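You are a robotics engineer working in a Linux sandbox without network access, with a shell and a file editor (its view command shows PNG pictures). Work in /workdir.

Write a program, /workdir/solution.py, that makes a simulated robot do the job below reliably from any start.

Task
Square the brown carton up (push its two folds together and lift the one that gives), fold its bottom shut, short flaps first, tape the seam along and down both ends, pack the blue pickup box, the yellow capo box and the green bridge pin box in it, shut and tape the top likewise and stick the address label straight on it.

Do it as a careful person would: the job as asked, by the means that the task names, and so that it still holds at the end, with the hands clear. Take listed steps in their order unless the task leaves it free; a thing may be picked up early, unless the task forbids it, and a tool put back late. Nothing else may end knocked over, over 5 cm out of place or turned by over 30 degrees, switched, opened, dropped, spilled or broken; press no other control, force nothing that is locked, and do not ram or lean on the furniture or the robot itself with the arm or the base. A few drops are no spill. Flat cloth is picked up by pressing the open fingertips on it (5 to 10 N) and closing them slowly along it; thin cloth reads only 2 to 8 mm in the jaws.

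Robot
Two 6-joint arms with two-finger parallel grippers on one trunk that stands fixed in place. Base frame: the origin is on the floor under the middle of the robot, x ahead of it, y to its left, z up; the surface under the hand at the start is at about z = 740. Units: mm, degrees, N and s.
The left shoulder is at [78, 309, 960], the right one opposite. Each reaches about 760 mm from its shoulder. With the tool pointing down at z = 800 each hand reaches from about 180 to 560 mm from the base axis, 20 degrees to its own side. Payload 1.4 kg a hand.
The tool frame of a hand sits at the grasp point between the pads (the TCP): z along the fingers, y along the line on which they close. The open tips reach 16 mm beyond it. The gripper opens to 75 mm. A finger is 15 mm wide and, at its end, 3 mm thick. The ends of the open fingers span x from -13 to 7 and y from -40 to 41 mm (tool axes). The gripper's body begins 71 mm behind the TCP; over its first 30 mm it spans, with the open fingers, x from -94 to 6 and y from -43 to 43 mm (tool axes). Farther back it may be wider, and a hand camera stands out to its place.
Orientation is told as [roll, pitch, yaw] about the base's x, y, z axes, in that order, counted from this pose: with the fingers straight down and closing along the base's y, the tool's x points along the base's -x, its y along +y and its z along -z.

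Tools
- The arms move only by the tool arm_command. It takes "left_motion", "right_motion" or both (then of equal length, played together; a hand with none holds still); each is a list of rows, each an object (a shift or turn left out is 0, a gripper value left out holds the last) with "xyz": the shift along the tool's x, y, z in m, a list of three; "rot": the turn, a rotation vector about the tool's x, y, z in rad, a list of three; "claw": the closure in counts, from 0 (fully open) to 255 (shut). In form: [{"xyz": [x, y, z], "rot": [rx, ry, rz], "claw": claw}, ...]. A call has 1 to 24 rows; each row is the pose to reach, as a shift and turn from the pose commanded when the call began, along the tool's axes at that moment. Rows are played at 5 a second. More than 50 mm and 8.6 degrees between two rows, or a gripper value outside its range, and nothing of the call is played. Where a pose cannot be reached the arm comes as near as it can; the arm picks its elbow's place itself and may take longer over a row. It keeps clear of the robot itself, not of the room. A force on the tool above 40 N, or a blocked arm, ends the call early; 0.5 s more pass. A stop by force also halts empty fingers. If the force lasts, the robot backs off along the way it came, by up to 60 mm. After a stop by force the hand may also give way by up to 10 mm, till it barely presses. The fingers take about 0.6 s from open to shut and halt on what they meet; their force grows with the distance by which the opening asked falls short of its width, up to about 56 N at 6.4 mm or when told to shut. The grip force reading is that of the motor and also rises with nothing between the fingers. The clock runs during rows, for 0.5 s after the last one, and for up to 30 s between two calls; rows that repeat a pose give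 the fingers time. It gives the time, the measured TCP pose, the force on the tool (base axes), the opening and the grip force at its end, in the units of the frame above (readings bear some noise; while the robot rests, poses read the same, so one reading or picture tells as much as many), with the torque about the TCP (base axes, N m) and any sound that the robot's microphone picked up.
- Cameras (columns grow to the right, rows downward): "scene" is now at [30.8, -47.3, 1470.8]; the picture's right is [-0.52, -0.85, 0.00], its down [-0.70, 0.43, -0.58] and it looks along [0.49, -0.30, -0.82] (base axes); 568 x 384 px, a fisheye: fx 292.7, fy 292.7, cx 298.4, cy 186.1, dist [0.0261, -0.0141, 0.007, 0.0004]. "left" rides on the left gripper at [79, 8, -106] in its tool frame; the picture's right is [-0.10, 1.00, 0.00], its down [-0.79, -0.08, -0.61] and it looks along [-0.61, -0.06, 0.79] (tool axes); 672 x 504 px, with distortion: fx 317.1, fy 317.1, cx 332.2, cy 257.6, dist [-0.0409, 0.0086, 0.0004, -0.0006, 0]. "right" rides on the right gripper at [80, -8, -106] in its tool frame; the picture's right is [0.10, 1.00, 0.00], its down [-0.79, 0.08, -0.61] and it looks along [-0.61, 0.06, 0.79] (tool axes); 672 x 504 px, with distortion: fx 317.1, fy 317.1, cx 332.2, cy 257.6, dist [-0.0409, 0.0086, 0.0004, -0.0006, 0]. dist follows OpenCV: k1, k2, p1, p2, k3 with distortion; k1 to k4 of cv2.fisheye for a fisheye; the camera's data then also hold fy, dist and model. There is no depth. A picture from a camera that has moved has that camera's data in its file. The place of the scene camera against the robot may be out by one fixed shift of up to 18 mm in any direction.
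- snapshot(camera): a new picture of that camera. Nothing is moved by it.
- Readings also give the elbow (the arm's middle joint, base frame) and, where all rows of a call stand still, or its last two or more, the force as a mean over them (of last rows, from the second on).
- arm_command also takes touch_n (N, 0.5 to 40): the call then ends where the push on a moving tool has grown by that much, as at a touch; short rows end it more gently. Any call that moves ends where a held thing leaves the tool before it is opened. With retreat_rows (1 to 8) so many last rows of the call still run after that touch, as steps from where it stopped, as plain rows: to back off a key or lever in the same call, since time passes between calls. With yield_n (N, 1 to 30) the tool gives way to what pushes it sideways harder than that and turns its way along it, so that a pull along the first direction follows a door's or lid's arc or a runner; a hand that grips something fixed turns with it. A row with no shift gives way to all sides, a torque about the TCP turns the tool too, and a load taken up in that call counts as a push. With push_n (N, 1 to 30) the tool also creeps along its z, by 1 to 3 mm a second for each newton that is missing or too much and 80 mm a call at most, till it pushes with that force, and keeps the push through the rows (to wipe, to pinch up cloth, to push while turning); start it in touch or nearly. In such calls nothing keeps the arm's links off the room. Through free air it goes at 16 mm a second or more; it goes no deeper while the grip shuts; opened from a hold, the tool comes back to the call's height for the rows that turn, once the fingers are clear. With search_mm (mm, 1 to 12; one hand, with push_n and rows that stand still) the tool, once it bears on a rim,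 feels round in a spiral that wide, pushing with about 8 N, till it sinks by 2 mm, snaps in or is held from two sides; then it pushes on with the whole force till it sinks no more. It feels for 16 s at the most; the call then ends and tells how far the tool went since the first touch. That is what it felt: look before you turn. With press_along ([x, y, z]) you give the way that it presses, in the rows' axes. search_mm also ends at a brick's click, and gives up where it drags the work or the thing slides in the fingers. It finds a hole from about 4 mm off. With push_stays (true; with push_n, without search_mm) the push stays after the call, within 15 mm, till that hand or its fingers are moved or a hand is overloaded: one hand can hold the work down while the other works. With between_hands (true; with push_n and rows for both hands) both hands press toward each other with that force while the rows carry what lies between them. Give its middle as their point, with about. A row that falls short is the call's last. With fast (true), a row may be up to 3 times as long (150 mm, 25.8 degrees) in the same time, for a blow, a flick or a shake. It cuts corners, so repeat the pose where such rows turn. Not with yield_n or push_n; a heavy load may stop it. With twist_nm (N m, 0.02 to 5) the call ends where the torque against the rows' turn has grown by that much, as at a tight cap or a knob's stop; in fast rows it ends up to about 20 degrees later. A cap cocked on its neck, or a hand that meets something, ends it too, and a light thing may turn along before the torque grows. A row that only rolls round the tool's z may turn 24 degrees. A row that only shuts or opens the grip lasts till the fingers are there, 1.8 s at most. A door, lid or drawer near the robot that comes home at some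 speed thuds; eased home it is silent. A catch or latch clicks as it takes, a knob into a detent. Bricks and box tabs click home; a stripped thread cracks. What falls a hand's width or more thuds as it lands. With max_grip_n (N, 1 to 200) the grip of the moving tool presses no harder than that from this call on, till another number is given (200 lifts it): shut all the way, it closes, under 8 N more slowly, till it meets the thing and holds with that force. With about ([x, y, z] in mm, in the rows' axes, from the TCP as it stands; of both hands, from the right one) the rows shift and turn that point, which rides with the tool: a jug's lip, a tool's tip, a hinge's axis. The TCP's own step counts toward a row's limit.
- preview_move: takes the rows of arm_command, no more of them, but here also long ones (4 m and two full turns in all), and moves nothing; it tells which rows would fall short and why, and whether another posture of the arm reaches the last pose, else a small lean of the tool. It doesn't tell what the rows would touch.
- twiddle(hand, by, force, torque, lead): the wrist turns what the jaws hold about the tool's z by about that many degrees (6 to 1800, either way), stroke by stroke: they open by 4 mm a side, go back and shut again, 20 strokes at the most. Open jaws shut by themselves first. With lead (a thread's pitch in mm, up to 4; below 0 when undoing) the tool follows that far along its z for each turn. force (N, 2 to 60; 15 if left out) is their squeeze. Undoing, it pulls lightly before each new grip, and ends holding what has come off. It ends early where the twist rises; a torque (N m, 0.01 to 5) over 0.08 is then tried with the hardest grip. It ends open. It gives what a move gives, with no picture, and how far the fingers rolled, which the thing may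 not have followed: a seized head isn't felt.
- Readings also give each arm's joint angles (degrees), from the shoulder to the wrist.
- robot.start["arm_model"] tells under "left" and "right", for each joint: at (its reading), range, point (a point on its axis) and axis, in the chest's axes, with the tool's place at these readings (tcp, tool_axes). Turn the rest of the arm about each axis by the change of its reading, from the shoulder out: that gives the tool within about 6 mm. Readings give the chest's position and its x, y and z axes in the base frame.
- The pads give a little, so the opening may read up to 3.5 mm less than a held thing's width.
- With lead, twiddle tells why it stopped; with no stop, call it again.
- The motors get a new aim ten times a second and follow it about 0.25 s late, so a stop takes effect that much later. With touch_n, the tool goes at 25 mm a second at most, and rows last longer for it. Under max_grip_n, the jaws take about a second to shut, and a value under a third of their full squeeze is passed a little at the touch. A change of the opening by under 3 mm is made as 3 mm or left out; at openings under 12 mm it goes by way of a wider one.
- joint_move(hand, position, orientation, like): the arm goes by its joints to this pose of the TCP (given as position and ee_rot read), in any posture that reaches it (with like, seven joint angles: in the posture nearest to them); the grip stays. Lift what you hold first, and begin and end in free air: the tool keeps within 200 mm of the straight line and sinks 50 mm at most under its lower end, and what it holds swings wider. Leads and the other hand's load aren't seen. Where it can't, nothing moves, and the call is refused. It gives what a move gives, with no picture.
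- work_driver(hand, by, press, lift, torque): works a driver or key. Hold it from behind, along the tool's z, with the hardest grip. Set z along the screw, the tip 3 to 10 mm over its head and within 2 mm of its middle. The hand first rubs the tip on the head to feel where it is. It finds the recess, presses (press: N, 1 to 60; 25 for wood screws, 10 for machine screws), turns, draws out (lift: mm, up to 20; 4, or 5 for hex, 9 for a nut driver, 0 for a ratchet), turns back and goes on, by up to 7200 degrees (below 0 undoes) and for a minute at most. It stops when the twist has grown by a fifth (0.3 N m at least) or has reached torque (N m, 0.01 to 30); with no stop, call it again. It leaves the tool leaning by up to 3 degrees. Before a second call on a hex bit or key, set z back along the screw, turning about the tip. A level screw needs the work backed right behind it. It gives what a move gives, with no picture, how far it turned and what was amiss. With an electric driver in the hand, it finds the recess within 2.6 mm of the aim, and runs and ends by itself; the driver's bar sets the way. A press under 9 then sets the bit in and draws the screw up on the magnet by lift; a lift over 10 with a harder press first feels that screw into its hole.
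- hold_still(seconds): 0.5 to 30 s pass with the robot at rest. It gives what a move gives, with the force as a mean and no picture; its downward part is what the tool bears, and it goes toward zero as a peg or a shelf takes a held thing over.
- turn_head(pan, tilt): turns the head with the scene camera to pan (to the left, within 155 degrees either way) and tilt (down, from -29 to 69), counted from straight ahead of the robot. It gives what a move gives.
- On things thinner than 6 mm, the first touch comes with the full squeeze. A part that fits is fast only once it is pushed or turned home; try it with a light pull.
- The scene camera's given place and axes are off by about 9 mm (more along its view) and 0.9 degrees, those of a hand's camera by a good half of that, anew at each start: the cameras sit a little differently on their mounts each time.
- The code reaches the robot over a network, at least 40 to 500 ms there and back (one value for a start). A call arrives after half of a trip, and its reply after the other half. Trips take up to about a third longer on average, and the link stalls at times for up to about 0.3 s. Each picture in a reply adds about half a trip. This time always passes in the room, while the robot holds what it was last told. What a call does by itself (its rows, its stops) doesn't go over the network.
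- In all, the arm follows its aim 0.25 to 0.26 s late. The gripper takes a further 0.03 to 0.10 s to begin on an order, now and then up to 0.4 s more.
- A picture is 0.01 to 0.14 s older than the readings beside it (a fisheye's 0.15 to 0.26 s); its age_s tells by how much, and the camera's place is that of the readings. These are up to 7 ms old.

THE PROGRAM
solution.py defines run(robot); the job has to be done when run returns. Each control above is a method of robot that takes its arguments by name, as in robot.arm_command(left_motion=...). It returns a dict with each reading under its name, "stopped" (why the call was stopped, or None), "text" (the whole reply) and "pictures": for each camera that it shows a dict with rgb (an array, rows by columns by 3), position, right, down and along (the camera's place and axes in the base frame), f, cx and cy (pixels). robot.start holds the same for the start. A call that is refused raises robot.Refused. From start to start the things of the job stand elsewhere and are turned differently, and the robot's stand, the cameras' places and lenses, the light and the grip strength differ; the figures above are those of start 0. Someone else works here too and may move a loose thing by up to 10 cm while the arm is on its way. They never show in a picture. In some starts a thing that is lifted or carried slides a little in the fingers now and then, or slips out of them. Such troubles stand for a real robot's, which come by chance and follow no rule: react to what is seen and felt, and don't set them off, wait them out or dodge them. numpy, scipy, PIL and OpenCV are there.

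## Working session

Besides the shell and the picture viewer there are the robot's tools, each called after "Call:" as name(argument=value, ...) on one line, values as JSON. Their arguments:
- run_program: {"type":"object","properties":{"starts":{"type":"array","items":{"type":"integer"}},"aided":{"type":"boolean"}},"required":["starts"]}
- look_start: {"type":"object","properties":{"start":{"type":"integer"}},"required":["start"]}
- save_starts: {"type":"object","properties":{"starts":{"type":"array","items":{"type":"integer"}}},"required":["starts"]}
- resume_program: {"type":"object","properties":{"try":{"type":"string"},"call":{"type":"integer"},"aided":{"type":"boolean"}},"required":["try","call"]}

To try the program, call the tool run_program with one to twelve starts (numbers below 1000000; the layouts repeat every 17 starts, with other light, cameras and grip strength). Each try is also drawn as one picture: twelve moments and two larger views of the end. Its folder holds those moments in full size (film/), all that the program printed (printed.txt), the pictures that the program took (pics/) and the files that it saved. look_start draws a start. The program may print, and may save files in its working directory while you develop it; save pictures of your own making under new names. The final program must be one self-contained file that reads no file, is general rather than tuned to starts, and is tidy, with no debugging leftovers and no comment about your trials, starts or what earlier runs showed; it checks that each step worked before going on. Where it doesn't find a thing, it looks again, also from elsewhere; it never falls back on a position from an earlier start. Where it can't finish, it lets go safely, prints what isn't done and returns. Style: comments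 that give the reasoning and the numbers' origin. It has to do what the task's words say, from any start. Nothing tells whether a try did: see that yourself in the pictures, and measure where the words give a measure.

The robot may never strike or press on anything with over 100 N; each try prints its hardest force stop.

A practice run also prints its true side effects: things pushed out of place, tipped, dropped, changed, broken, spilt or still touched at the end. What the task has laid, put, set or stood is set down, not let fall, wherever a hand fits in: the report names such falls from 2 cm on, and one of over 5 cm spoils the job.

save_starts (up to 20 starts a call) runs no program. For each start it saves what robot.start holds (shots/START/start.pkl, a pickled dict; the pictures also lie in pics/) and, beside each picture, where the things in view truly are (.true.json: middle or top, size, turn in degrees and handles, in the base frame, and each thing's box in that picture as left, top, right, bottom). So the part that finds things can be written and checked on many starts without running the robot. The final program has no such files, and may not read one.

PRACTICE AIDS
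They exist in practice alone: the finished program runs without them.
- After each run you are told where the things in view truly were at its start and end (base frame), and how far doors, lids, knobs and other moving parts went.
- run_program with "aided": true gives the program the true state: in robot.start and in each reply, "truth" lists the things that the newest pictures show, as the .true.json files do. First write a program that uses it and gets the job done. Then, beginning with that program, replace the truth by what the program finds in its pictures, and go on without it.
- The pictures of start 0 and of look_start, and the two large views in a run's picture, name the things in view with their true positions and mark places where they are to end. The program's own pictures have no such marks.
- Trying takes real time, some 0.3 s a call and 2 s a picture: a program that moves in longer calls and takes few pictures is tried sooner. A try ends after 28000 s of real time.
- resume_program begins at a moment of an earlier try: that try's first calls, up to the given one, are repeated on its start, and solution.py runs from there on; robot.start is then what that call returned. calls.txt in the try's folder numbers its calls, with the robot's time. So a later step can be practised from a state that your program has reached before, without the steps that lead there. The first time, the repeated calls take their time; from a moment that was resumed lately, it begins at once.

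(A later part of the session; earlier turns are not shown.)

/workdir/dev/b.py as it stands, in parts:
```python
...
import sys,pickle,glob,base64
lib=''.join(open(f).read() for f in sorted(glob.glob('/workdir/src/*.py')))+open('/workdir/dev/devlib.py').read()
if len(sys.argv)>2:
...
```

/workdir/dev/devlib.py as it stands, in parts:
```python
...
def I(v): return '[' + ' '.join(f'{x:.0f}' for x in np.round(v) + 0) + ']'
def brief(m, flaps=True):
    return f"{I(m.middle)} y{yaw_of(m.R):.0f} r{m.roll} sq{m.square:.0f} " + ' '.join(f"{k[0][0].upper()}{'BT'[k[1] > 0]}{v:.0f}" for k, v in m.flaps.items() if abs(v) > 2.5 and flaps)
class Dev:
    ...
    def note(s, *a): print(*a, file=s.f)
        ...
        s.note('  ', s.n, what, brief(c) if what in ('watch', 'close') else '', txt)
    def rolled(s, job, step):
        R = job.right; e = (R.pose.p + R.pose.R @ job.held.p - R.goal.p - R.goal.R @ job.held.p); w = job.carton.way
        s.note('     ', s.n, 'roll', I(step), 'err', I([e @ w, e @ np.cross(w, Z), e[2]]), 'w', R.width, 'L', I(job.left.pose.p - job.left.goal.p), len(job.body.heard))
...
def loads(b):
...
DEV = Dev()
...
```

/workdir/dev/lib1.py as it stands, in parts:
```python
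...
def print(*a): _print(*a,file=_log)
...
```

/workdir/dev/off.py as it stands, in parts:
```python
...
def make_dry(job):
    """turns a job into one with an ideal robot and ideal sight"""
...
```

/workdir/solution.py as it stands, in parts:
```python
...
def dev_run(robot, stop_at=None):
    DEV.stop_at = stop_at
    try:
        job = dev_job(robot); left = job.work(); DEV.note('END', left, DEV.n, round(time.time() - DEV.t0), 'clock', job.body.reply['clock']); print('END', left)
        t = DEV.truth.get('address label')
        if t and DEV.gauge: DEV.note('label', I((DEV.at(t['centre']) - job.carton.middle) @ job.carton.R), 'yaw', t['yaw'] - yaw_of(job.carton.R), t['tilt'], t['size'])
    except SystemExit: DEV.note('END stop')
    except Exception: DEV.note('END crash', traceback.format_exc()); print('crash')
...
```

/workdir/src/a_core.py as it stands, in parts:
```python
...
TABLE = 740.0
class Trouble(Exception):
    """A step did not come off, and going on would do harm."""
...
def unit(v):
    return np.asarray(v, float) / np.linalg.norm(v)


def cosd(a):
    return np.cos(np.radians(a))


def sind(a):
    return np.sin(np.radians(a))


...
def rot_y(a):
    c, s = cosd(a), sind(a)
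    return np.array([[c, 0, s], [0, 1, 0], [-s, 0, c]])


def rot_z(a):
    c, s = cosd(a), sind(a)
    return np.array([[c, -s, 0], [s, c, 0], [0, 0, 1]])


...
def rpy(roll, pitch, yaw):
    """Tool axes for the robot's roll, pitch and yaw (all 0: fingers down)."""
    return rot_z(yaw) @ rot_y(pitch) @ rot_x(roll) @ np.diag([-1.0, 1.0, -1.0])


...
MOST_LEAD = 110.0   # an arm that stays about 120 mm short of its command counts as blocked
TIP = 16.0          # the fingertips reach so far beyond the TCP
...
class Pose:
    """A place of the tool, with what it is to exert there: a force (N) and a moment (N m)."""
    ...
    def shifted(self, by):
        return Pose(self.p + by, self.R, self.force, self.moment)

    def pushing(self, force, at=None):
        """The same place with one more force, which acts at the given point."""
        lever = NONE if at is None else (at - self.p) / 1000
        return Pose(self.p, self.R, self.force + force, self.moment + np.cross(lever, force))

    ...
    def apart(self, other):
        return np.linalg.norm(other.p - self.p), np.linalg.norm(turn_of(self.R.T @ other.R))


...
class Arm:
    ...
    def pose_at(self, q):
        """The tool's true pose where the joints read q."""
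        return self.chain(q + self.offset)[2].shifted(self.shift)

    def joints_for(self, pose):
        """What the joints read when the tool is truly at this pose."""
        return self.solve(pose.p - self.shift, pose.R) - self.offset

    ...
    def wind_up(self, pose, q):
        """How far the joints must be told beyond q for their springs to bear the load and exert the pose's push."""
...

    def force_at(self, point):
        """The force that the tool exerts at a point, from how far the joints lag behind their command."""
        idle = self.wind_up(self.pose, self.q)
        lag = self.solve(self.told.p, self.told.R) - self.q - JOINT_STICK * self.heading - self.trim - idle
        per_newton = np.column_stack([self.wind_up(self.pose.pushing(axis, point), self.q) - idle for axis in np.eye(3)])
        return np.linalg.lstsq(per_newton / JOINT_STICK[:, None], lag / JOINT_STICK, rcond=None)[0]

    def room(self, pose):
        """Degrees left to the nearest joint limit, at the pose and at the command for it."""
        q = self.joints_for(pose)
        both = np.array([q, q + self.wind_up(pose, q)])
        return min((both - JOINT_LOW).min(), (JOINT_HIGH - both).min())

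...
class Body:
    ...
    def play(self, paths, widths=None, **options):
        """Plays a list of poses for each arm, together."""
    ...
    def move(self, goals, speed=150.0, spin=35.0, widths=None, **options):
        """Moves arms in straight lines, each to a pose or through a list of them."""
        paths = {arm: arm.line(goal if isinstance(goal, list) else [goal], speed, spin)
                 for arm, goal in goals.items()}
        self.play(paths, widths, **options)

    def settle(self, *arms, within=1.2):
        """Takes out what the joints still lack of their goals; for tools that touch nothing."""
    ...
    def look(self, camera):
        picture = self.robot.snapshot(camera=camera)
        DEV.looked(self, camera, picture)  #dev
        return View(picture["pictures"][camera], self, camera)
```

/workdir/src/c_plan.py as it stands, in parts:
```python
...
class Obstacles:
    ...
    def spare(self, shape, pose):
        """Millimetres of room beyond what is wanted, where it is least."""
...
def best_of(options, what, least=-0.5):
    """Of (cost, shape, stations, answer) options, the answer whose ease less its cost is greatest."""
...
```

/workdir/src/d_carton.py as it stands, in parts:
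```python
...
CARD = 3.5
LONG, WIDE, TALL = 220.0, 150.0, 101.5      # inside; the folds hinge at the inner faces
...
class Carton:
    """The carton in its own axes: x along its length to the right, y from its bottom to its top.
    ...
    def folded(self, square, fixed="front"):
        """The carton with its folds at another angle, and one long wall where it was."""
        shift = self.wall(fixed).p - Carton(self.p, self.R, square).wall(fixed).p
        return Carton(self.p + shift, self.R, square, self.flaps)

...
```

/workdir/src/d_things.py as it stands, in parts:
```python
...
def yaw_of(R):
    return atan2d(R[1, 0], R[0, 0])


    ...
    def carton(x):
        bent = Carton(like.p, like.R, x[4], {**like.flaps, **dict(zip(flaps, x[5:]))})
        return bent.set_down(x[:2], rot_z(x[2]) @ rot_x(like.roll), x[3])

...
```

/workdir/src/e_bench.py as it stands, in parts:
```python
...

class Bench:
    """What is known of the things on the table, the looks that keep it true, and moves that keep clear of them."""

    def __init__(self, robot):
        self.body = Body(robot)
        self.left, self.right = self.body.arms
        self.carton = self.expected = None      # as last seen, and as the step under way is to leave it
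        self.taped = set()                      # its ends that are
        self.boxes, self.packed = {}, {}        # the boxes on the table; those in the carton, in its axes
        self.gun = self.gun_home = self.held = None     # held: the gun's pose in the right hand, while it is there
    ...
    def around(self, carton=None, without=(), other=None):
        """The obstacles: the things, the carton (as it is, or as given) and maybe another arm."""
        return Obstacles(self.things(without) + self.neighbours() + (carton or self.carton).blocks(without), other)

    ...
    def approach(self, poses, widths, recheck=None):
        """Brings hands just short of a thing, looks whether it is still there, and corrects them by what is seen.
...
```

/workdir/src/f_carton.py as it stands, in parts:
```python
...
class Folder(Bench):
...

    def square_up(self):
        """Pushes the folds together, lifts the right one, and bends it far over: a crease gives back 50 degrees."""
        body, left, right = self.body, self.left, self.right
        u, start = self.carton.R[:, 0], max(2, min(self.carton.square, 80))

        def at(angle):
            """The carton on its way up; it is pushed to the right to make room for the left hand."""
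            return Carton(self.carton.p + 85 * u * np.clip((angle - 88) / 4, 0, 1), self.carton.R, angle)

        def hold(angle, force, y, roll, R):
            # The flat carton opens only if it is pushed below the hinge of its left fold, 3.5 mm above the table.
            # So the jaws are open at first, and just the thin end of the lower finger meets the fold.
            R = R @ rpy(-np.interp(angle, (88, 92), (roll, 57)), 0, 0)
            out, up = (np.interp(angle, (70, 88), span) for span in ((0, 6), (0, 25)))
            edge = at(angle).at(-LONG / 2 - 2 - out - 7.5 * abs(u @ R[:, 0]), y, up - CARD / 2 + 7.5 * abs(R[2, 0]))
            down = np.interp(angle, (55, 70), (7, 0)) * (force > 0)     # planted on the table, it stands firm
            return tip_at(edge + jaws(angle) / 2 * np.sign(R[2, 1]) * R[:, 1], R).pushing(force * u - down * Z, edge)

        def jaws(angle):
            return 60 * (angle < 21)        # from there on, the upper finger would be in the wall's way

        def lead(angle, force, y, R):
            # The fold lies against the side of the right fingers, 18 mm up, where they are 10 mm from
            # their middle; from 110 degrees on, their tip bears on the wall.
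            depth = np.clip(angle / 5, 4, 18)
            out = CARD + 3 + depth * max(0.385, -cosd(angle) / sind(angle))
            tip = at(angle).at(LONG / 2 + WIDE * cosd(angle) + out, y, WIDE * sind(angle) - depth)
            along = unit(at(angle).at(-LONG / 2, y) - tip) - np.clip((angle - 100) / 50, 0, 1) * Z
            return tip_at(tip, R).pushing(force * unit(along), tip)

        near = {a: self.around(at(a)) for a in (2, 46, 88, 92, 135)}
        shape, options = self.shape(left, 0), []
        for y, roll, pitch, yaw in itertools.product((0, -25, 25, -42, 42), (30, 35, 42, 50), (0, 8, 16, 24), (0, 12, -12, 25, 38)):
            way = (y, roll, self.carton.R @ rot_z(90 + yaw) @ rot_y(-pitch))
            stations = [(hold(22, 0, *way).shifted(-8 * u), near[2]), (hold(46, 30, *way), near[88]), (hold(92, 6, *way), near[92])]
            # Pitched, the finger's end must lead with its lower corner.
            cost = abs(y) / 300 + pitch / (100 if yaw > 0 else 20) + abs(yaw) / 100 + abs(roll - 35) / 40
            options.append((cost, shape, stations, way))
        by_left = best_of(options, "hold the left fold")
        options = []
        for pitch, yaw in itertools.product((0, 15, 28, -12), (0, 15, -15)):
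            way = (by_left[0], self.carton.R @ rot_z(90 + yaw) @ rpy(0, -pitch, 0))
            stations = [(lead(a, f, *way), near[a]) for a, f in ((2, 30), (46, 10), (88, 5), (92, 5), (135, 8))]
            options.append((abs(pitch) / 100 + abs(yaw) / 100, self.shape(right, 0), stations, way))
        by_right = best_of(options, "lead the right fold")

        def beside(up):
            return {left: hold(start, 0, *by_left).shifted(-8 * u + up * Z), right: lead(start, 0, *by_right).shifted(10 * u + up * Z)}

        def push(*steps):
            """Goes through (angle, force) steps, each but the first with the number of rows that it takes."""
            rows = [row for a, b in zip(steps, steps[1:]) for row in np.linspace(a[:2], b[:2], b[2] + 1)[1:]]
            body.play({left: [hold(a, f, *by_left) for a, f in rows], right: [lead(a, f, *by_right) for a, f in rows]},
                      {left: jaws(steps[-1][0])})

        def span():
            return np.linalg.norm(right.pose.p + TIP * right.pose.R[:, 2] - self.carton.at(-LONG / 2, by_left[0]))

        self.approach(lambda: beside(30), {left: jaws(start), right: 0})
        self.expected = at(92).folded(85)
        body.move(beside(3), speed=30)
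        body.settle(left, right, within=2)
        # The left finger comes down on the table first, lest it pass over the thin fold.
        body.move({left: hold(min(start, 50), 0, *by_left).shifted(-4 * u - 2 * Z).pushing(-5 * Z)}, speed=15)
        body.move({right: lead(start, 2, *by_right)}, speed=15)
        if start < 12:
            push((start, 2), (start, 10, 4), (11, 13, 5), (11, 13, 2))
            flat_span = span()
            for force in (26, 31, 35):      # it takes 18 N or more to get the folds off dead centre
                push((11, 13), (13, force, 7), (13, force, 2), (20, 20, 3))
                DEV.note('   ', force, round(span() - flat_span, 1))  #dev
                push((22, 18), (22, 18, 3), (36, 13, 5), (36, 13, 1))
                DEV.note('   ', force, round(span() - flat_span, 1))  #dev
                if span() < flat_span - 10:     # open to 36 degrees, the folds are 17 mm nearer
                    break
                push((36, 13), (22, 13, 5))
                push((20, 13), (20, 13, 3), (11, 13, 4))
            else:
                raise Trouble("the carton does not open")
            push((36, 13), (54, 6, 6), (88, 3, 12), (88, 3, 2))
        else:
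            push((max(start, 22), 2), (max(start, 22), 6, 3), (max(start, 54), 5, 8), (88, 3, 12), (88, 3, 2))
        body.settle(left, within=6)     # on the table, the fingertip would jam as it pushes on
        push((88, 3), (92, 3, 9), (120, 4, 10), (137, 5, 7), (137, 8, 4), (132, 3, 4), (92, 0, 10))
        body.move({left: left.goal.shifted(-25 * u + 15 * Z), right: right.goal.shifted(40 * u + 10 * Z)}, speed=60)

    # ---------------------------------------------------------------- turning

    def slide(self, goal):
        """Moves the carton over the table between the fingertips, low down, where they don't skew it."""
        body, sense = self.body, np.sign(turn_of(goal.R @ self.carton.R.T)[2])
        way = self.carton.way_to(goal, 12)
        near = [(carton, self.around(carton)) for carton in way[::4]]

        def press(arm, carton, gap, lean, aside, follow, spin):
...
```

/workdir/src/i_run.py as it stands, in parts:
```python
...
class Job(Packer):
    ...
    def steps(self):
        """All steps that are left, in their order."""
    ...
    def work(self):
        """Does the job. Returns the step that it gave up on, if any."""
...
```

```bash
cd /workdir; cat > tmp/ed1.py <<'E'
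import re
p='src/f_carton.py'; s=open(p).read()
a=s.index('    def square_up(self):'); b=s.index('    # ---------------------------------------------------------------- turning')
new='''    def square_up(self):
        """Pushes the folds together, lifts the right one, and bends it far over: a crease gives back 50 degrees.

        The flat carton lies 2 degrees off dead centre, which leaves the push a lever of 3 mm. Half a millimetre
        of that is lost for each one by which a finger misses the hinge in the middle of a fold's thickness.
        So both hands lean, and poke the hinges with one corner of a fingertip. As the right fold opens, its
        two layers make a notch in which that corner stays.
        """
        body, left, right = self.body, self.left, self.right
        u = rot_z(yaw_of(self.carton.R))[:, 0]
        start = np.clip(self.carton.square, 2, 80)
        deeper = 9.0 * (start > 12)     # an open carton is easy to push on, and is taken below its fold

        def at(angle):
            """The carton on its way up; it is pushed to the right to make room for the left hand."""
            p = np.r_[self.carton.p[:2], TABLE + CARD] + np.interp(angle, (88, 92), (0, 85)) * u
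            return Carton(p, rot_z(yaw_of(self.carton.R)), angle)

        def hold(angle, force, y, roll, R):
            out, up = (np.interp(angle, (70, 88), span) for span in ((0, 4), (0, 25)))
            spot = at(angle).at(-LONG / 2 - out, y, up)
            down = np.interp(angle, (55, 70), (7, 0)) * (force > 0)     # planted on the table, it stands firm
            return poking(spot, u, R @ rpy(-np.interp(angle, (88, 92), (roll, 57)), 0, 0)).pushing(force * u - down * Z, spot)

        def lead(angle, force, y, roll, R):
            spot = at(angle).at(LONG / 2 + WIDE * cosd(angle) + deeper, y, WIDE * sind(angle) - deeper)
            along = unit(at(angle).at(-LONG / 2, y) - spot) - np.interp(angle, (100, 150), (0, 1)) * Z
            down = np.interp(angle, (20, 50), (0, 2)) * (force > 0)
            return poking(spot, -u, R @ rpy(np.interp(angle, (20, 60), (roll, 3)), 0, 0)).pushing(force * unit(along) - down * Z, spot)

        near, best = {a: self.around(at(a)) for a in (2, 46, 88, 92, 135)}, {}
        for arm, pose, stages in ((left, hold, ((46, 28, 88), (92, 6, 92))), (right, lead, ((46, 10, 46), (88, 5, 88), (92, 5, 92), (135, 8, 135)))):
            shape, options = self.shape(arm, 0), []
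            # Yawed outward and pitched forward, a fingertip leads with its near corner, which is the lower one.
            for y, roll, pitch, yaw in itertools.product((best[left][0],) if best else (0, -25, 25, -42, 42),
                                                         (28, 33, 38, 44), (0, 8, 16, 24), (8, 18, 28, 38)):
                way = (y, roll, at(2).R @ rot_z(90 - arm.side * yaw) @ rot_y(-pitch))
                stations = [(pose(2, 0, *way).shifted(8 * arm.side * u + 25 * Z), near[2]), (pose(2, 28, *way), near[2])]
                stations += [(pose(angle, force, *way), near[state]) for angle, force, state in stages]
                options.append((abs(y) / 300 + pitch / 100 + yaw / 150 + abs(roll - 40) / 50, shape, stations, way))
            best[arm] = best_of(options, f"push the {arm.name} fold")

        def both(angle, force):
            return {left: hold(angle, force, *best[left]), right: lead(angle, force, *best[right]).shifted(higher * Z)}

        def beside(up):
            return {arm: pose.shifted((7 + deeper) * arm.side * u + up * Z) for arm, pose in both(start, 0).items()}

        def push(*steps):
            """Goes through (angle, force) steps, each but the first with the number of rows that it takes."""
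            rows = [both(*row) for a, b in zip(steps, steps[1:]) for row in np.linspace(a[:2], b[:2], b[2] + 1)[1:]]
            body.play({arm: [row[arm] for row in rows] for arm in body.arms})
            ahead = sum((arm.goal.p - arm.pose.p) @ u * arm.side for arm in body.arms)
            DEV.note('   ', steps[-1], 'ahead', round(ahead, 1), *[I(arm.pose.p - arm.goal.p) for arm in body.arms])  #dev
            if ahead > 35:
                raise Trouble("a finger has slipped off its fold")
            return ahead

        higher = 0.0
        self.approach(lambda: beside(25), {left: 0, right: 0})
        self.expected = at(92).folded(85)
        if start < 12:
            # The table tells how high the right fingertip really is.
            heel = tip_corner(-Z, right.goal.R)
            onto = right.goal.shifted((TABLE - (right.goal.p + heel)[2]) * Z + 4 * u)
            body.move({left: beside(3)[left], right: [onto.shifted(4 * Z), onto.shifted(-2 * Z).pushing(-3 * Z, onto.p + heel)]}, speed=20)
            higher = np.clip((right.pose.p + tip_corner(-Z, right.pose.R))[2] - TABLE, -6, 6)
            DEV.note('    table', round(higher, 1))  #dev
        body.move({left: beside(3)[left], right: beside(0)[right]}, speed=20)
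        body.settle(left, right, within=1)
        # The left finger comes down on the table first, lest it pass over the thin fold.
        body.move({left: hold(min(start, 50), 0, *best[left]).shifted(-(4 + deeper) * u - 2 * Z).pushing(-5 * Z)}, speed=15)
        body.move({right: both(start, 2)[right].shifted(-5 * u)}, speed=15)
        if start < 12:
            # The softer arm sets the limit to the force.
            most = min(32, *(10 * MOST_LEAD / arm.lead(pose) for arm, pose in both(2, 10).items()))
            DEV.note('    most', round(most, 1), 'z', (right.pose.p - right.goal.p)[2].round(1))  #dev
            push((start, 3), (start + 1, 8, 3), (11, 12, 5), (11, 12, 1))
            DEV.opening(self, push, most)  #dev
            push((11, 12), (13, most, 8), (13, most, 2), (22, 16, 4))
            if push((22, 16), (36, 11, 5), (36, 11, 2)) < -16:      # still flat, it would be 17 mm longer
                push((36, 11), (start, 8, 10), (start, 0, 4))
                raise Trouble("the carton does not open")
            push((36, 11), (54, 6, 6), (88, 3, 12), (88, 3, 2))
        else:
            push((start, 2), (start, 6, 3), (max(start, 54), 5, 10), (88, 3, 12), (88, 3, 2))
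        body.settle(left, within=6)     # on the table, the fingertip would jam as it pushes on
        DEV.peek(self, 88)  #dev
        push((88, 3), (92, 3, 9), (120, 4, 10), (137, 5, 7), (137, 8, 4))
        DEV.peek(self, 137)  #dev
        push((137, 8), (132, 3, 4), (92, 0, 10))
        body.move({left: left.goal.shifted(-25 * u + 15 * Z), right: right.goal.shifted(40 * u + 10 * Z)}, speed=60)

'''
s=s[:a]+new+s[b:]
open(p,'w').write(s)
p='src/e_bench.py'; s=open(p).read()
s=s.replace('''class Bench:
''','''def tip_corner(way, R):
    """From the TCP to the corner of the shut fingertips that is foremost in this direction."""
    return R @ [*(np.sign(way @ R[:, :2]) * [7.5, 3]), TIP]


def poking(spot, way, R):
    return Pose(spot - tip_corner(way, R), R)


class Bench:
''')
open(p,'w').write(s)
p='src/a_core.py'; s=open(p).read()
s=s.replace('''    def force_at(self, point):''','''    def lead(self, pose):
        """How many millimetres the command for a pose lies beyond it."""
        q = self.joints_for(pose)
        return self.pose_at(q + self.wind_up(pose, q)).apart(pose)[0]

    def force_at(self, point):''')
open(p,'w').write(s)
p='dev/devlib.py'; s=open(p).read()
s=s.replace('''    def rolled(s, job, step):''','''    def peek(s, job, what):
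        if not (s.f and s.aided and s.peeking): return
        job.body.look('scene'); w = [t['now'] if 'back' not in k else 180 - t['now'] for k, t in s.truth.items() if k.startswith('brown carton') and k.endswith('wall') and 'now' in t and t['n'] == s.n]
        s.note('      peek', s.n, what, w[:1], *[I(a.force_at(a.pose.p + TIP * a.pose.R[:, 2])) for a in job.body.arms])
    peeking = False
    def opening(s, job, push, most): pass
    def rolled(s, job, step):''')
open(p,'w').write(s)
E
python3 tmp/ed1.py; cat tmp/dry.py; cat dev/dryall.sh; cat dev/b.py
```

```text
# dry run of the whole job on layouts; draws tmp/plan{n}.png
from off import *
def draw(im,blocks,col,th=1):
    for b in blocks:
        P=b.skin()[:,:2]; cv2.polylines(im,[cv2.convexHull(np.c_[(400-P[:,1])*.36,(820-P[:,0])*.36].astype(np.int32))],True,col,th,cv2.LINE_AA)
for n in map(int,sys.argv[1:]):
    job=make_dry(loads(open(f'/workdir/tmp/job{n}.pkl','rb').read())['job'])
    f=open(f'/workdir/tmp/dry{n}.txt','w',buffering=1); DEV.note=lambda *a:print(*a,file=f)
    t0=DEV.t0=time.time(); DEV.states={}; im=np.full((260,430,3),255,np.uint8); cv2.putText(im,str(n),(4,250),0,.7,(0,0,0),2)
    draw(im,job.things()+job.neighbours()[:2]+[Block([job.front+280,job.border-408,0],np.eye(3),[560,816,1])],(0,0,0)); draw(im,job.carton.blocks(),(190,190,190))
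    def step(j,name):
        DEV.note(f'== {name} #{j.tries[name]} ({time.time()-t0:.0f} s) {brief(j.carton,False)}')
        col=next((c for k,c in (('fold the left b',(0,160,0)),('fold the back',(255,0,0)),('tape the',(0,0,255)),('stand',(0,160,255))) if name.startswith(k)),None)
        if col: draw(im,[j.carton.wall(s) for s in Carton.SIDES],col)
        if 'tape the' in name: draw(im,gun_blocks(j.gun),(200,0,200))
        if j.tries[name]>2: raise SystemExit
    DEV.step=step
    try: r=job.work()
    except SystemExit: r='stuck'
    except Exception: r='crash'; DEV.note(traceback.format_exc())
    DEV.note('END',r,job.body.robot.rows); print(n,r,round(time.time()-t0),job.body.robot.rows,flush=True); cv2.imwrite(f'/workdir/tmp/plan{n}.png',im)
export OMP_NUM_THREADS=1 OPENBLAS_NUM_THREADS=1; cd /workdir
(timeout 570 dev/py tmp/dry.py 0 1 2 3 4 5 6 7 16 > tmp/d0.txt 2>&1 & timeout 570 dev/py tmp/dry.py 8 9 10 11 12 13 14 15 > tmp/d1.txt 2>&1; wait); cat tmp/d0.txt tmp/d1.txt | grep -v letting | paste -s -d,
for n in $(seq 0 16); do grep -B1 TROUBLE tmp/dry$n.txt | grep -v '^--' | head -2 | sed "s/^/$n: /" | cut -c1-200; done
# b.py [run call] [< experiment] : build solution.py from src/*.py + dev hooks + the experiment on stdin (default: the whole job)
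import sys,pickle,glob,base64
lib=''.join(open(f).read() for f in sorted(glob.glob('/workdir/src/*.py')))+open('/workdir/dev/devlib.py').read()
if len(sys.argv)>2:
    h=pickle.load(open(glob.glob(f'/workdir/runs/{sys.argv[1]}/states.pkl')[0],'rb')); n=int(sys.argv[2])
    lib=lib.replace('RESUME = None',f'RESUME = ({n}, {base64.b64encode(h[n][1])!r})')
exp='' if sys.stdin.isatty() else sys.stdin.read()
open('/workdir/solution.py','w').write(lib+(exp or 'def run(robot): dev_run(robot)\n'))
```

```bash
cd /workdir; export OMP_NUM_THREADS=1 OPENBLAS_NUM_THREADS=1; python3 - <<'E'
p='src/f_carton.py'; s=open(p).read()
s=s.replace('''            push((start, 3), (start + 1, 8, 3), (11, 12, 5), (11, 12, 1))
''','''            flat = push((start, 3), (start + 1, 8, 3), (11, 12, 5), (11, 12, 1))
''').replace('''(36, 11, 2)) < -16:      # still flat, it would be 17 mm longer''','''(36, 11, 2)) < flat - 8:     # open so far, it is 16 mm shorter''')
open(p,'w').write(s)
E
cat > tmp/dsq.py <<'E'
from off import *
for n in map(int,sys.argv[1:]):
    job=make_dry(loads(open(f'/workdir/tmp/job{n}.pkl','rb').read())['job']); out=[]
    DEV.note=lambda *a:out.append(' '.join(map(str,a))); DEV.states={}
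    def step(j,name):
        if 'stand' in name or j.tries[name]>1: raise SystemExit
    DEV.step=step; t0=time.time()
    try: job.work()
    except SystemExit: pass
    print(n,brief(job.carton,False),round(time.time()-t0),*[o[7:] if o.startswith('choose') else o.strip() for o in out if 'fold' in o or 'most' in o or 'TROUBLE' in o],sep=' | ',flush=True)
E
(dev/py tmp/dsq.py 0 1 2 3 4 5 6 7 16 > tmp/d0.txt 2>&1 & dev/py tmp/dsq.py 8 9 10 11 12 13 14 15 > tmp/d1.txt 2>&1; wait); cat tmp/d0.txt tmp/d1.txt | grep -v letting | cut -c1-330
```

```text
0 | [345 -233 818] y-73 r0 sq85  | 2 | push the left fold 0.64 [25, 33]  | push the right fold 0.87 [25, 38]  | most 19.7 z 0.0
1 | [357 -299 818] y-93 r0 sq85  | 2 | push the left fold 0.99 [0, 44]  | push the right fold 0.87 [0, 28]  | most 17.2 z -0.0
2 | [421 -186 818] y-89 r0 sq85  | 3 | push the left fold 0.89 [0, 44]  | push the right fold 0.88 [0, 28]  | most 19.6 z -0.0
3 | [378 -178 818] y-76 r0 sq85  | 3 | push the left fold 0.75 [-25, 38]  | push the right fold 0.85 [-25, 33]  | most 21.2 z 0.0
4 | [368 -114 818] y-89 r0 sq85  | 4 | push the left fold 0.64 [42, 33]  | push the right fold 0.82 [42, 38]  | most 23.2 z 0.0
5 | [358 -105 818] y-80 r0 sq85  | 2 | push the left fold 0.7 [25, 38]  | push the right fold 0.85 [25, 38]  | most 24.1 z 0.0
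6 | [496 -199 818] y-91 r0 sq85  | 2 | push the left fold 0.99 [-25, 44]  | push the right fold 0.84 [-25, 28]  | most 18.9 z 0.0
7 | [530 -266 818] y-90 r0 sq85  | 3 | push the left fold 0.99 [0, 44]  | push the right fold 0.86 [0, 28]  | most 16.4 z -0.0
16 | [468 -178 818] y-79 r0 sq85  | 2 | push the left fold 0.99 [25, 44]  | push the right fold 0.86 [25, 38]  | most 19.7 z -0.0
8 | [329 -328 818] y-78 r0 sq85  | 2 | push the left fold 0.64 [0, 33]  | push the right fold 0.84 [0, 28]  | most 14.3 z 0.0
9 | [291 -287 818] y-92 r0 sq85  | 2 | push the left fold 0.81 [0, 38]  | push the right fold 0.86 [0, 38]  | most 18.8 z 0.0
10 | [499 -248 818] y-113 r0 sq85  | 3 | push the left fold 0.09 [-42, 38] station 1/4 room 33 q[24 71 53 27 63 35] gap -3 to 4 [539 47 754] by [7 26 -45 0] | push the right fold 0.85 [-42, 38]  | most 15.2 z -0.0
11 | [389 -253 818] y-86 r0 sq85  | 2 | push the left fold 0.81 [-25, 38]  | push the right fold 0.84 [-25, 28]  | most 16.2 z 0.0
12 | [448 -159 818] y-80 r0 sq85  | 3 | push the left fold 0.77 [-42, 38]  | push the right fold 0.85 [-42, 38]  | most 22.5 z -0.0
13 | [403 -245 818] y-91 r0 sq85  | 2 | push the left fold 0.99 [-25, 44]  | push the right fold 0.86 [-25, 38]  | most 18.7 z -0.0
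14 | [348 -273 818] y-90 r0 sq85  | 3 | push the left fold 0.73 [0, 38]  | push the right fold 0.85 [0, 38]  | most 20.7 z -0.0
15 | [462 -215 818] y-87 r0 sq85  | 3 | push the left fold 0.58 [-25, 38]  | push the right fold 0.86 [-25, 28]  | most 19.6 z 0.0
```

```bash
cd /workdir; export OMP_NUM_THREADS=1 OPENBLAS_NUM_THREADS=1; cat > tmp/t8.py <<'E'
from off import *
for n in (8,10,11,7,0,4):
    job=loads(open(f'/workdir/tmp/job{n}.pkl','rb').read())['job']; c=job.carton; u=c.R[:,0]; arm=job.right
    spot=c.at(260,0,5); print(n,I(spot),round(yaw_of(c.R)))
    shape=job.shape(arm,0); around=job.around()
    for spin in (0,90,-90):
      res=[]
      for roll,pitch,yaw in itertools.product((28,36,44,52,58),(0,10,20),(-10,8,18,28,38)):
        R=c.R@rot_z(90-yaw)@rot_y(-pitch)@rpy(roll,0,0)@rot_z(spin); p=poking(spot,-u,R).pushing(-10*u,spot)
        if arm.room(p)<5 or around.spare(shape,p)<-3: continue
        f=1100/arm.lead(p); room=arm.room(poking(spot,-u,R).pushing(-f*u,spot))
        if room>3: res.append((round(f,1),roll,pitch,yaw,round(room)))
      print('   ',spin,*sorted(res)[::-1][:3],'|',*[max([r for r in res if r[1]==k],default=None) for k in (28,44)])
E
dev/py tmp/t8.py
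```

```text
8 [363 -493 751] -78
    0 (np.float64(16.6), 28, 10, 8, 13) (np.float64(16.2), 28, 10, 18, 20) (np.float64(15.8), 28, 10, 28, 27) | (np.float64(16.6), 28, 10, 8, 13) None
    90 | None None
    -90 (np.float64(14.1), 28, 10, 38, 12) (np.float64(13.8), 28, 20, 38, 11) | (np.float64(14.1), 28, 10, 38, 12) None
10 [432 -402 749] -113
    0 (np.float64(32.8), 58, 0, 18, 13) (np.float64(31.9), 58, 10, 8, 11) (np.float64(31.2), 58, 0, 28, 14) | (np.float64(24.7), 28, 0, 28, 39) (np.float64(27.8), 44, 0, 8, 23)
    90 (np.float64(31.0), 36, 10, -10, 32) (np.float64(30.9), 36, 0, -10, 32) (np.float64(30.4), 36, 0, 8, 33) | (np.float64(27.9), 28, 20, -10, 34) None
    -90 (np.float64(26.0), 44, 0, -10, 6) (np.float64(25.2), 44, 0, 8, 21) (np.float64(24.8), 44, 10, 8, 21) | (np.float64(23.6), 28, 20, -10, 16) (np.float64(26.0), 44, 0, -10, 6)
11 [400 -421 750] -86
    0 | None None
    90 | None None
    -90 (np.float64(17.2), 28, 20, 38, 34) | (np.float64(17.2), 28, 20, 38, 34) None
7 [529 -434 750] -90
    0 (np.float64(18.1), 28, 20, -10, 11) (np.float64(16.7), 28, 20, 28, 48) (np.float64(16.5), 28, 20, 38, 51) | (np.float64(18.1), 28, 20, -10, 11) None
    90 | None None
    -90 (np.float64(17.6), 28, 0, 8, 8) (np.float64(17.3), 28, 0, 18, 18) (np.float64(17.2), 28, 10, 8, 11) | (np.float64(17.6), 28, 0, 8, 8) None
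0 [395 -394 751] -73
    0 (np.float64(24.2), 52, 0, 38, 13) (np.float64(22.9), 58, 20, 38, 23) (np.float64(21.9), 52, 20, 28, 21) | (np.float64(19.2), 28, 0, 8, 9) (np.float64(21.3), 44, 10, 18, 9)
    90 (np.float64(23.8), 36, 10, 8, 9) (np.float64(23.6), 36, 20, 8, 17) (np.float64(23.4), 36, 0, 18, 8) | (np.float64(21.3), 28, 0, 8, 9) None
    -90 (np.float64(17.1), 28, 0, 18, 8) (np.float64(16.6), 28, 0, 28, 19) (np.float64(16.3), 28, 10, 18, 5) | (np.float64(17.1), 28, 0, 18, 8) None
4 [372 -282 750] -89
    0 (np.float64(31.1), 52, 10, -10, 20) (np.float64(30.9), 52, 20, -10, 17) (np.float64(28.5), 44, 0, -10, 22) | (np.float64(25.6), 28, 0, -10, 37) (np.float64(28.5), 44, 0, -10, 22)
    90 (np.float64(28.9), 36, 0, 18, 35) (np.float64(27.4), 36, 10, 18, 34) (np.float64(27.4), 36, 0, 28, 28) | (np.float64(26.7), 28, 0, 18, 35) None
    -90 (np.float64(26.2), 44, 0, 8, 14) (np.float64(25.4), 44, 10, 8, 13) (np.float64(25.2), 28, 0, -10, 4) | (np.float64(25.2), 28, 0, -10, 4) (np.float64(26.2), 44, 0, 8, 14)
```

```bash
cd /workdir; export OMP_NUM_THREADS=1 OPENBLAS_NUM_THREADS=1; python3 dev/b.py <<'E'
def opening(job, push, most):
    DEV.peek(job, 12); last = 12
    for f in (14, 16, 19, 22):
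        if f > most: break
        push((11, last), (11, f, 2), (11, f, 2)); DEV.peek(job, f); last = f
    push((11, last), (11, 12, 3))
def run(robot):
    DEV.opening = opening; DEV.peeking = True
    dev_run(robot, lambda j, n: 'stand' in n or j.tries[n] > 1 and 'square' in n)
E
python3 -c "import ast;ast.parse(open('solution.py').read())"
```

```text
(no output)
```

Call:
run_program(starts=[0,8,10,11,7], aided=true)

```text
start 0: the program ran to its end; ended at 213 s after 116 calls; force stops 0; side effects: none; picture: runs/093_start0/film.png
truly, at the start (base frame, mm): brown carton middle [316.0, -141.0, 742.0], turned -73.0 degrees; blue pickup box middle [301.0, 97.0, 758.0], turned 33.0 degrees; brown carton inside top [274.0, -154.0, 818.0], turned -73.0 degrees; yellow capo box middle [437.0, 114.0, 754.0], turned 108.0 degrees; green bridge pin box middle [465.0, 1.0, 753.0], turned -165.0 degrees; address label middle [571.0, 99.0, 815.0], turned -75.0 degrees; knurled brass nut middle [256.0, 350.0, 756.0], turned -90.0 degrees; chrome dome knob middle [310.0, 360.0, 749.0], turned -90.0 degrees; brown carton left wall middle [306.0, -107.0, 748.0], turned to 2.0 degrees (shut 90.0, open 0.0); brown carton left bottom flap middle [225.0, -132.0, 748.0], turned to 0.0 degrees (shut 90.0, open 0.0); brown carton front bottom flap middle [232.0, -167.0, 742.0], turned to 0.0 degrees (shut 90.0, open 0.0); new potentiometer middle [363.0, 367.0, 758.0], turned -90.0 degrees; knurled brass nut middle [256.0, 300.0, 756.0], turned -90.0 degrees; chrome dome knob middle [310.0, 300.0, 749.0], turned -90.0 degrees; brown carton back wall middle [361.0, -284.0, 751.0], turned to 178.0 degrees (shut 90.0, open 0.0); brown carton left top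 flap middle [387.0, -82.0, 748.0], turned to 0.0 degrees (shut 90.0, open 0.0)
truly, at the end (base frame, mm): brown carton middle [344.0, -226.0, 742.0], turned -75.0 degrees; blue pickup box middle [301.0, 97.0, 758.0], turned 33.0 degrees; yellow capo box middle [437.0, 114.0, 754.0], turned 108.0 degrees; green bridge pin box middle [465.0, 1.0, 753.0], turned -165.0 degrees; address label middle [571.0, 99.0, 815.0], turned -75.0 degrees; brown carton back bottom flap middle [260.0, -258.0, 895.0], turned to 0.0 degrees (shut 90.0, open 0.0); brown carton back wall middle [346.0, -235.0, 895.0], turned to 93.6 degrees (shut 90.0, open 0.0); brown carton right bottom flap middle [292.0, -360.0, 818.0], turned to -0.0 degrees (shut 90.0, open 0.0); brown carton right wall middle [374.0, -338.0, 818.0], turned to 86.4 degrees (shut 90.0, open 0.0); brown carton back top flap middle [432.0, -212.0, 895.0], turned to 0.0 degrees (shut 90.0, open 0.0); brown carton right top flap middle [456.0, -316.0, 818.0], turned to -0.0 degrees (shut 90.0, open 0.0); brown carton left bottom flap middle [234.0, -144.0, 819.0], turned to 0.0 degrees (shut 90.0, open 0.0); brown carton front bottom flap middle [258.0, -249.0, 742.0], turned to 0.1 degrees (shut 90.0, open 0.0); brown carton left wall middle [316.0, -122.0, 819.0], turned to 86.4 degrees (shut 90.0, open 0.0); knurled brass nut middle [256.0, 250.0, 756.0], turned -90.0 degrees; chrome dome knob middle [310.0, 240.0, 749.0], turned -90.0 degrees
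truly, parts that move: brown carton left wall turns from 90 (shut) to 0 (open) degrees: 2 at the start, 2 to 135 on the way, 86.4 at the end; brown carton left bottom flap turns from 90 (shut) to 0 (open) degrees: 0 at the start, 0 to 0 on the way, 0 at the end; brown carton front bottom flap turns from 90 (shut) to 0 (open) degrees: 0 at the start, 0 to 0.1 on the way, 0.1 at the end; brown carton back wall turns from 90 (shut) to 0 (open) degrees: 178 at the start, 45 to 178 on the way, 93.6 at the end; brown carton left top flap turns from 90 (shut) to 0 (open) degrees: 0 at the start, 0 to 0 on the way, 0 at the end; brown carton back bottom flap turns from 90 (shut) to 0 (open) degrees: 0 at the start, 0 to 0 on the way, 0 at the end; brown carton front top flap turns from 90 (shut) to 0 (open) degrees: 0 at the start, 0 to 0 on the way, 0 at the end; brown carton back top flap turns from 90 (shut) to 0 (open) degrees: 0 at the start, 0 to 0 on the way, 0 at the end

start 8: the program ran to its end; ended at 241 s after 113 calls; force stops 0; side effects: none; picture: runs/093_start8/film.png
truly, at the start (base frame, mm): brown carton middle [323.0, -242.0, 742.0], turned -78.0 degrees; blue pickup box middle [277.0, -5.0, 758.0], turned -31.0 degrees; brown carton inside top [279.0, -251.0, 818.0], turned -78.0 degrees; yellow capo box middle [439.0, 60.0, 754.0], turned 36.0 degrees; green bridge pin box middle [404.0, -56.0, 753.0], turned -5.0 degrees; address label middle [569.0, 25.0, 815.0], turned -92.0 degrees; new potentiometer middle [313.0, 317.0, 758.0], turned -90.0 degrees; brown carton left bottom flap middle [232.0, -225.0, 748.0], turned to 0.0 degrees (shut 90.0, open 0.0); brown carton front bottom flap middle [236.0, -260.0, 742.0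], turned to 0.0 degrees (shut 90.0, open 0.0); chrome dome knob middle [260.0, 310.0, 749.0], turned -90.0 degrees; brown carton left wall middle [316.0, -208.0, 748.0], turned to 2.0 degrees (shut 90.0, open 0.0); bare single coil middle [372.0, 295.0, 749.0], turned -90.0 degrees; knurled brass nut middle [206.0, 300.0, 756.0], turned -90.0 degrees; new potentiometer middle [313.0, 249.0, 758.0], turned -90.0 degrees; brown carton back bottom flap middle [266.0, -407.0, 751.0], turned to 0.0 degrees (shut 90.0, open 0.0); brown carton back wall middle [353.0, -389.0, 751.0], turned to 178.0 degrees (shut 90.0, open 0.0)
truly, at the end (base frame, mm): brown carton middle [328.0, -245.0, 742.0], turned -78.0 degrees; blue pickup box middle [277.0, -5.0, 758.0], turned -31.0 degrees; brown carton inside top [285.0, -254.0, 818.0], turned -78.0 degrees; yellow capo box middle [439.0, 60.0, 754.0], turned 36.0 degrees; green bridge pin box middle [404.0, -56.0, 753.0], turned -5.0 degrees; address label middle [569.0, 25.0, 815.0], turned -92.0 degrees; brown carton back bottom flap middle [272.0, -410.0, 751.0], turned to 0.0 degrees (shut 90.0, open 0.0); brown carton back wall middle [359.0, -392.0, 751.0], turned to 178.0 degrees (shut 90.0, open 0.0); brown carton front bottom flap middle [241.0, -263.0, 742.0], turned to 0.1 degrees (shut 90.0, open 0.0); brown carton left bottom flap middle [238.0, -228.0, 748.0], turned to 0.0 degrees (shut 90.0, open 0.0); brown carton back top flap middle [446.0, -374.0, 751.0], turned to 0.0 degrees (shut 90.0, open 0.0); brown carton left wall middle [321.0, -211.0, 748.0], turned to 2.0 degrees (shut 90.0, open 0.0); new potentiometer middle [313.0, 181.0, 758.0], turned -90.0 degrees; chrome dome knob middle [260.0, 190.0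, 749.0], turned -90.0 degrees; cream coil cover middle [372.0, 180.0, 749.0], turned -90.0 degrees; knurled brass nut middle [206.0, 200.0, 756.0], turned -90.0 degrees
truly, parts that move: brown carton left bottom flap turns from 90 (shut) to 0 (open) degrees: 0 at the start, 0 to 0 on the way, 0 at the end; brown carton front bottom flap turns from 90 (shut) to 0 (open) degrees: 0 at the start, 0 to 0.1 on the way, 0.1 at the end; brown carton left wall turns from 90 (shut) to 0 (open) degrees: 2 at the start, 2 to 2 on the way, 2 at the end; brown carton back bottom flap turns from 90 (shut) to 0 (open) degrees: 0 at the start, 0 to 0 on the way, 0 at the end; brown carton back wall turns from 90 (shut) to 0 (open) degrees: 178 at the start, 178 to 178 on the way, 178 at the end; brown carton left top flap turns from 90 (shut) to 0 (open) degrees: 0 at the start, 0 to 0 on the way, 0 at the end; brown carton front top flap turns from 90 (shut) to 0 (open) degrees: 0 at the start, 0 to 0 on the way, 0 at the end; brown carton back top flap turns from 90 (shut) to 0 (open) degrees: 0 at the start, 0 to 0 on the way, 0 at the end
the carton does not open; letting go and looking again

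start 10: the program ran to its end; ended at 250 s after 107 calls; force stops 0; side effects: none; picture: runs/093_start10/film.png
truly, at the start (base frame, mm): brown carton middle [533.0, -158.0, 742.0], turned -113.0 degrees; blue pickup box middle [406.0, 75.0, 758.0], turned -62.0 degrees; brown carton inside top [492.0, -140.0, 818.0], turned -113.0 degrees; yellow capo box middle [536.0, 53.0, 754.0], turned 124.0 degrees; green bridge pin box middle [639.0, 43.0, 753.0], turned 71.0 degrees; address label middle [728.0, 29.0, 815.0], turned -95.0 degrees; brown carton back bottom flap middle [393.0, -261.0, 751.0], turned to 0.0 degrees (shut 90.0, open 0.0); knurled brass nut middle [406.0, 300.0, 756.0], turned -90.0 degrees; brown carton back wall middle [475.0, -296.0, 751.0], turned to 178.0 degrees (shut 90.0, open 0.0); brown carton front bottom flap middle [451.0, -123.0, 742.0], turned to 0.0 degrees (shut 90.0, open 0.0); chrome dome knob middle [460.0, 310.0, 749.0], turned -90.0 degrees; knurled brass nut middle [406.0, 250.0, 756.0], turned -90.0 degrees; brown carton left bottom flap middle [469.0, -92.0, 748.0], turned to 0.0 degrees (shut 90.0, open 0.0); nut rail middle [406.0, 250.0, 747.0], turned -90.0 degrees; new potentiometer middle [513.0, 317.0, 758.0], turned -90.0 degrees; chrome dome knob middle [460.0, 250.0, 749.0], turned -90.0 degrees
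truly, at the end (base frame, mm): brown carton middle [515.0, -210.0, 742.0], turned -104.0 degrees; blue pickup box middle [406.0, 75.0, 758.0], turned -62.0 degrees; brown carton inside top [471.0, -199.0, 818.0], turned -104.0 degrees; yellow capo box middle [537.0, 53.0, 754.0], turned 124.0 degrees; green bridge pin box middle [639.0, 43.0, 753.0], turned 71.0 degrees; address label middle [728.0, 29.0, 815.0], turned -95.0 degrees; brown carton back bottom flap middle [392.0, -334.0, 751.0], turned to 0.0 degrees (shut 90.0, open 0.0); knurled brass nut middle [406.0, 200.0, 756.0], turned -90.0 degrees; brown carton back wall middle [478.0, -356.0, 751.0], turned to 178.0 degrees (shut 90.0, open 0.0); knurled brass nut middle [406.0, 250.0, 756.0], turned -90.0 degrees; nut rail middle [406.0, 250.0, 747.0], turned -90.0 degrees; brown carton front bottom flap middle [428.0, -189.0, 742.0], turned to 0.0 degrees (shut 90.0, open 0.0); chrome dome knob middle [460.0, 190.0, 749.0], turned -90.0 degrees; knurled brass nut middle [406.0, 300.0, 756.0], turned -90.0 degrees; chrome dome knob middle [460.0, 250.0, 749.0], turned -90.0 degrees; brown carton left bottom flap middle [441.0, -155.0, 748.0], turned to 0.0 degrees (shut 90.0, open 0.0)
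truly, parts that move: brown carton back bottom flap turns from 90 (shut) to 0 (open) degrees: 0 at the start, 0 to 0 on the way, 0 at the end; brown carton back wall turns from 90 (shut) to 0 (open) degrees: 178 at the start, 178 to 178 on the way, 178 at the end; brown carton front bottom flap turns from 90 (shut) to 0 (open) degrees: 0 at the start, 0 to 0 on the way, 0 at the end; brown carton left bottom flap turns from 90 (shut) to 0 (open) degrees: 0 at the start, 0 to 0 on the way, 0 at the end; brown carton left wall turns from 90 (shut) to 0 (open) degrees: 2 at the start, 2 to 2 on the way, 2 at the end; brown carton right bottom flap turns from 90 (shut) to 0 (open) degrees: -0 at the start, -0 to -0 on the way, 0 at the end; brown carton back top flap turns from 90 (shut) to 0 (open) degrees: 0 at the start, 0 to 0 on the way, 0 at the end; brown carton right wall turns from 90 (shut) to 0 (open) degrees: 2 at the start, 2 to 2 on the way, 2 at the end
a finger has slipped off its fold; letting go and looking again

start 11: the program ran to its end; ended at 231 s after 116 calls; force stops 0; side effects: none; picture: runs/093_start11/film.png
truly, at the start (base frame, mm): brown carton middle [386.0, -157.0, 742.0], turned -86.0 degrees; blue pickup box middle [261.0, 81.0, 758.0], turned 111.0 degrees; brown carton inside top [342.0, -160.0, 818.0], turned -86.0 degrees; yellow capo box middle [411.0, 72.0, 754.0], turned 136.0 degrees; green bridge pin box middle [453.0, 190.0, 753.0], turned 128.0 degrees; address label middle [584.0, 97.0, 815.0], turned -85.0 degrees; knurled brass nut middle [256.0, 400.0, 756.0], turned -90.0 degrees; chrome dome knob middle [310.0, 410.0, 749.0], turned -90.0 degrees; knurled brass nut middle [256.0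, 350.0, 756.0], turned -90.0 degrees; new potentiometer middle [363.0, 417.0, 758.0], turned -90.0 degrees; chrome dome knob middle [310.0, 350.0, 749.0], turned -90.0 degrees; nut rail middle [256.0, 350.0, 747.0], turned -90.0 degrees; brown carton left bottom flap middle [299.0, -128.0, 748.0], turned to 0.0 degrees (shut 90.0, open 0.0); brown carton front bottom flap middle [298.0, -163.0, 742.0], turned to 0.0 degrees (shut 90.0, open 0.0); new potentiometer middle [363.0, 349.0, 758.0], turned -90.0 degrees; knurled brass nut middle [256.0, 300.0, 756.0], turned -90.0 degrees
truly, at the end (base frame, mm): brown carton middle [388.0, -141.0, 742.0], turned -85.0 degrees; blue pickup box middle [261.0, 81.0, 758.0], turned 111.0 degrees; brown carton inside top [344.0, -145.0, 818.0], turned -85.0 degrees; yellow capo box middle [411.0, 72.0, 754.0], turned 136.0 degrees; green bridge pin box middle [453.0, 190.0, 753.0], turned 128.0 degrees; address label middle [584.0, 97.0, 815.0], turned -85.0 degrees; brown carton back bottom flap middle [312.0, -298.0, 751.0], turned to 0.0 degrees (shut 90.0, open 0.0); brown carton back wall middle [400.0, -291.0, 751.0], turned to 178.0 degrees (shut 90.0, open 0.0); red tape gun middle [334.0, -556.0, 769.0], turned 10.0 degrees; knurled brass nut middle [256.0, 300.0, 756.0], turned -90.0 degrees; chrome dome knob middle [310.0, 290.0, 749.0], turned -90.0 degrees; brown carton back top flap middle [489.0, -283.0, 751.0], turned to 0.0 degrees (shut 90.0, open 0.0); brown carton front bottom flap middle [300.0, -148.0, 742.0], turned to 0.0 degrees (shut 90.0, open 0.0); new potentiometer middle [363.0, 281.0, 758.0], turned -90.0 degrees; brown carton left bottom flap middle [301.0, -113.0, 748.0], turned to 0.0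 degrees (shut 90.0, open 0.0); cream coil cover middle [422.0, 280.0, 749.0], turned -90.0 degrees
truly, parts that move: brown carton left bottom flap turns from 90 (shut) to 0 (open) degrees: 0 at the start, 0 to 0 on the way, 0 at the end; brown carton front bottom flap turns from 90 (shut) to 0 (open) degrees: 0 at the start, 0 to 0 on the way, 0 at the end; brown carton back bottom flap turns from 90 (shut) to 0 (open) degrees: 0 at the start, 0 to 0 on the way, 0 at the end; brown carton left wall turns from 90 (shut) to 0 (open) degrees: 2 at the start, 2 to 2 on the way, 2 at the end; brown carton left top flap turns from 90 (shut) to 0 (open) degrees: 0 at the start, 0 to 0 on the way, 0 at the end; brown carton front top flap turns from 90 (shut) to 0 (open) degrees: 0 at the start, 0 to 0 on the way, 0 at the end; brown carton back wall turns from 90 (shut) to 0 (open) degrees: 178 at the start, 178 to 178 on the way, 178 at the end; brown carton back top flap turns from 90 (shut) to 0 (open) degrees: 0 at the start, 0 to 0 on the way, 0 at the end
the carton does not open; letting go and looking again

start 7: the program ran to its end; ended at 233 s after 114 calls; force stops 0; side effects: none; picture: runs/093_start7/film.png
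truly, at the start (base frame, mm): brown carton middle [533.0, -175.0, 742.0], turned -90.0 degrees; blue pickup box middle [392.0, 131.0, 758.0], turned -91.0 degrees; brown carton inside top [488.0, -175.0, 818.0], turned -90.0 degrees; yellow capo box middle [533.0, 129.0, 754.0], turned 176.0 degrees; green bridge pin box middle [631.0, 43.0, 753.0], turned 80.0 degrees; address label middle [728.0, 50.0, 815.0], turned -90.0 degrees; brown carton left bottom flap middle [448.0, -140.0, 748.0], turned to 0.0 degrees (shut 90.0, open 0.0); brown carton front bottom flap middle [444.0, -175.0, 742.0], turned to 0.0 degrees (shut 90.0, open 0.0); knurled brass nut middle [406.0, 250.0, 756.0], turned -90.0 degrees; chrome dome knob middle [460.0, 240.0, 749.0], turned -90.0 degrees; knurled brass nut middle [406.0, 300.0, 756.0], turned -90.0 degrees; brown carton back bottom flap middle [444.0, -325.0, 751.0], turned to 0.0 degrees (shut 90.0, open 0.0); nut rail middle [406.0, 300.0, 747.0], turned -90.0 degrees; brown carton left wall middle [533.0, -140.0, 748.0], turned to 2.0 degrees (shut 90.0, open 0.0); new potentiometer middle [513.0, 231.0, 758.0], turned -90.0 degrees; chrome dome knob middle [460.0, 300.0, 749.0], turned -90.0 degrees
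truly, at the end (base frame, mm): brown carton middle [538.0, -180.0, 742.0], turned -90.0 degrees; blue pickup box middle [392.0, 131.0, 758.0], turned -91.0 degrees; brown carton inside top [494.0, -180.0, 818.0], turned -90.0 degrees; yellow capo box middle [533.0, 129.0, 754.0], turned 176.0 degrees; green bridge pin box middle [631.0, 43.0, 753.0], turned 80.0 degrees; address label middle [728.0, 50.0, 815.0], turned -90.0 degrees; brown carton back bottom flap middle [450.0, -330.0, 751.0], turned to 0.0 degrees (shut 90.0, open 0.0); knurled brass nut middle [406.0, 250.0, 756.0], turned -90.0 degrees; knurled brass nut middle [406.0, 300.0, 756.0], turned -90.0 degrees; chrome dome knob middle [460.0, 240.0, 749.0], turned -90.0 degrees; brown carton front bottom flap middle [449.0, -180.0, 742.0], turned to 0.0 degrees (shut 90.0, open 0.0); brown carton back wall middle [539.0, -330.0, 751.0], turned to 178.0 degrees (shut 90.0, open 0.0); nut rail middle [406.0, 300.0, 747.0], turned -90.0 degrees; brown carton left bottom flap middle [453.0, -145.0, 748.0], turned to 0.0 degrees (shut 90.0, open 0.0); red tape gun middle [468.0, -590.0, 769.0], turned 22.0 degrees; knurled brass nut middle [406.0, 350.0, 756.0], turned -90.0 degrees
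truly, parts that move: brown carton left bottom flap turns from 90 (shut) to 0 (open) degrees: 0 at the start, 0 to 0 on the way, 0 at the end; brown carton front bottom flap turns from 90 (shut) to 0 (open) degrees: 0 at the start, 0 to 0 on the way, 0 at the end; brown carton back bottom flap turns from 90 (shut) to 0 (open) degrees: 0 at the start, 0 to 0 on the way, 0 at the end; brown carton left wall turns from 90 (shut) to 0 (open) degrees: 2 at the start, 2 to 2 on the way, 2 at the end; brown carton left top flap turns from 90 (shut) to 0 (open) degrees: 0 at the start, 0 to 0 on the way, 0 at the end; brown carton right bottom flap turns from 90 (shut) to 0 (open) degrees: -0 at the start, -0 to 0.2 on the way, 0.2 at the end; brown carton front top flap turns from 90 (shut) to 0 (open) degrees: 0 at the start, 0 to 0 on the way, 0 at the end; brown carton back wall turns from 90 (shut) to 0 (open) degrees: 178 at the start, 178 to 178 on the way, 178 at the end
the carton does not open; letting go and looking again
```

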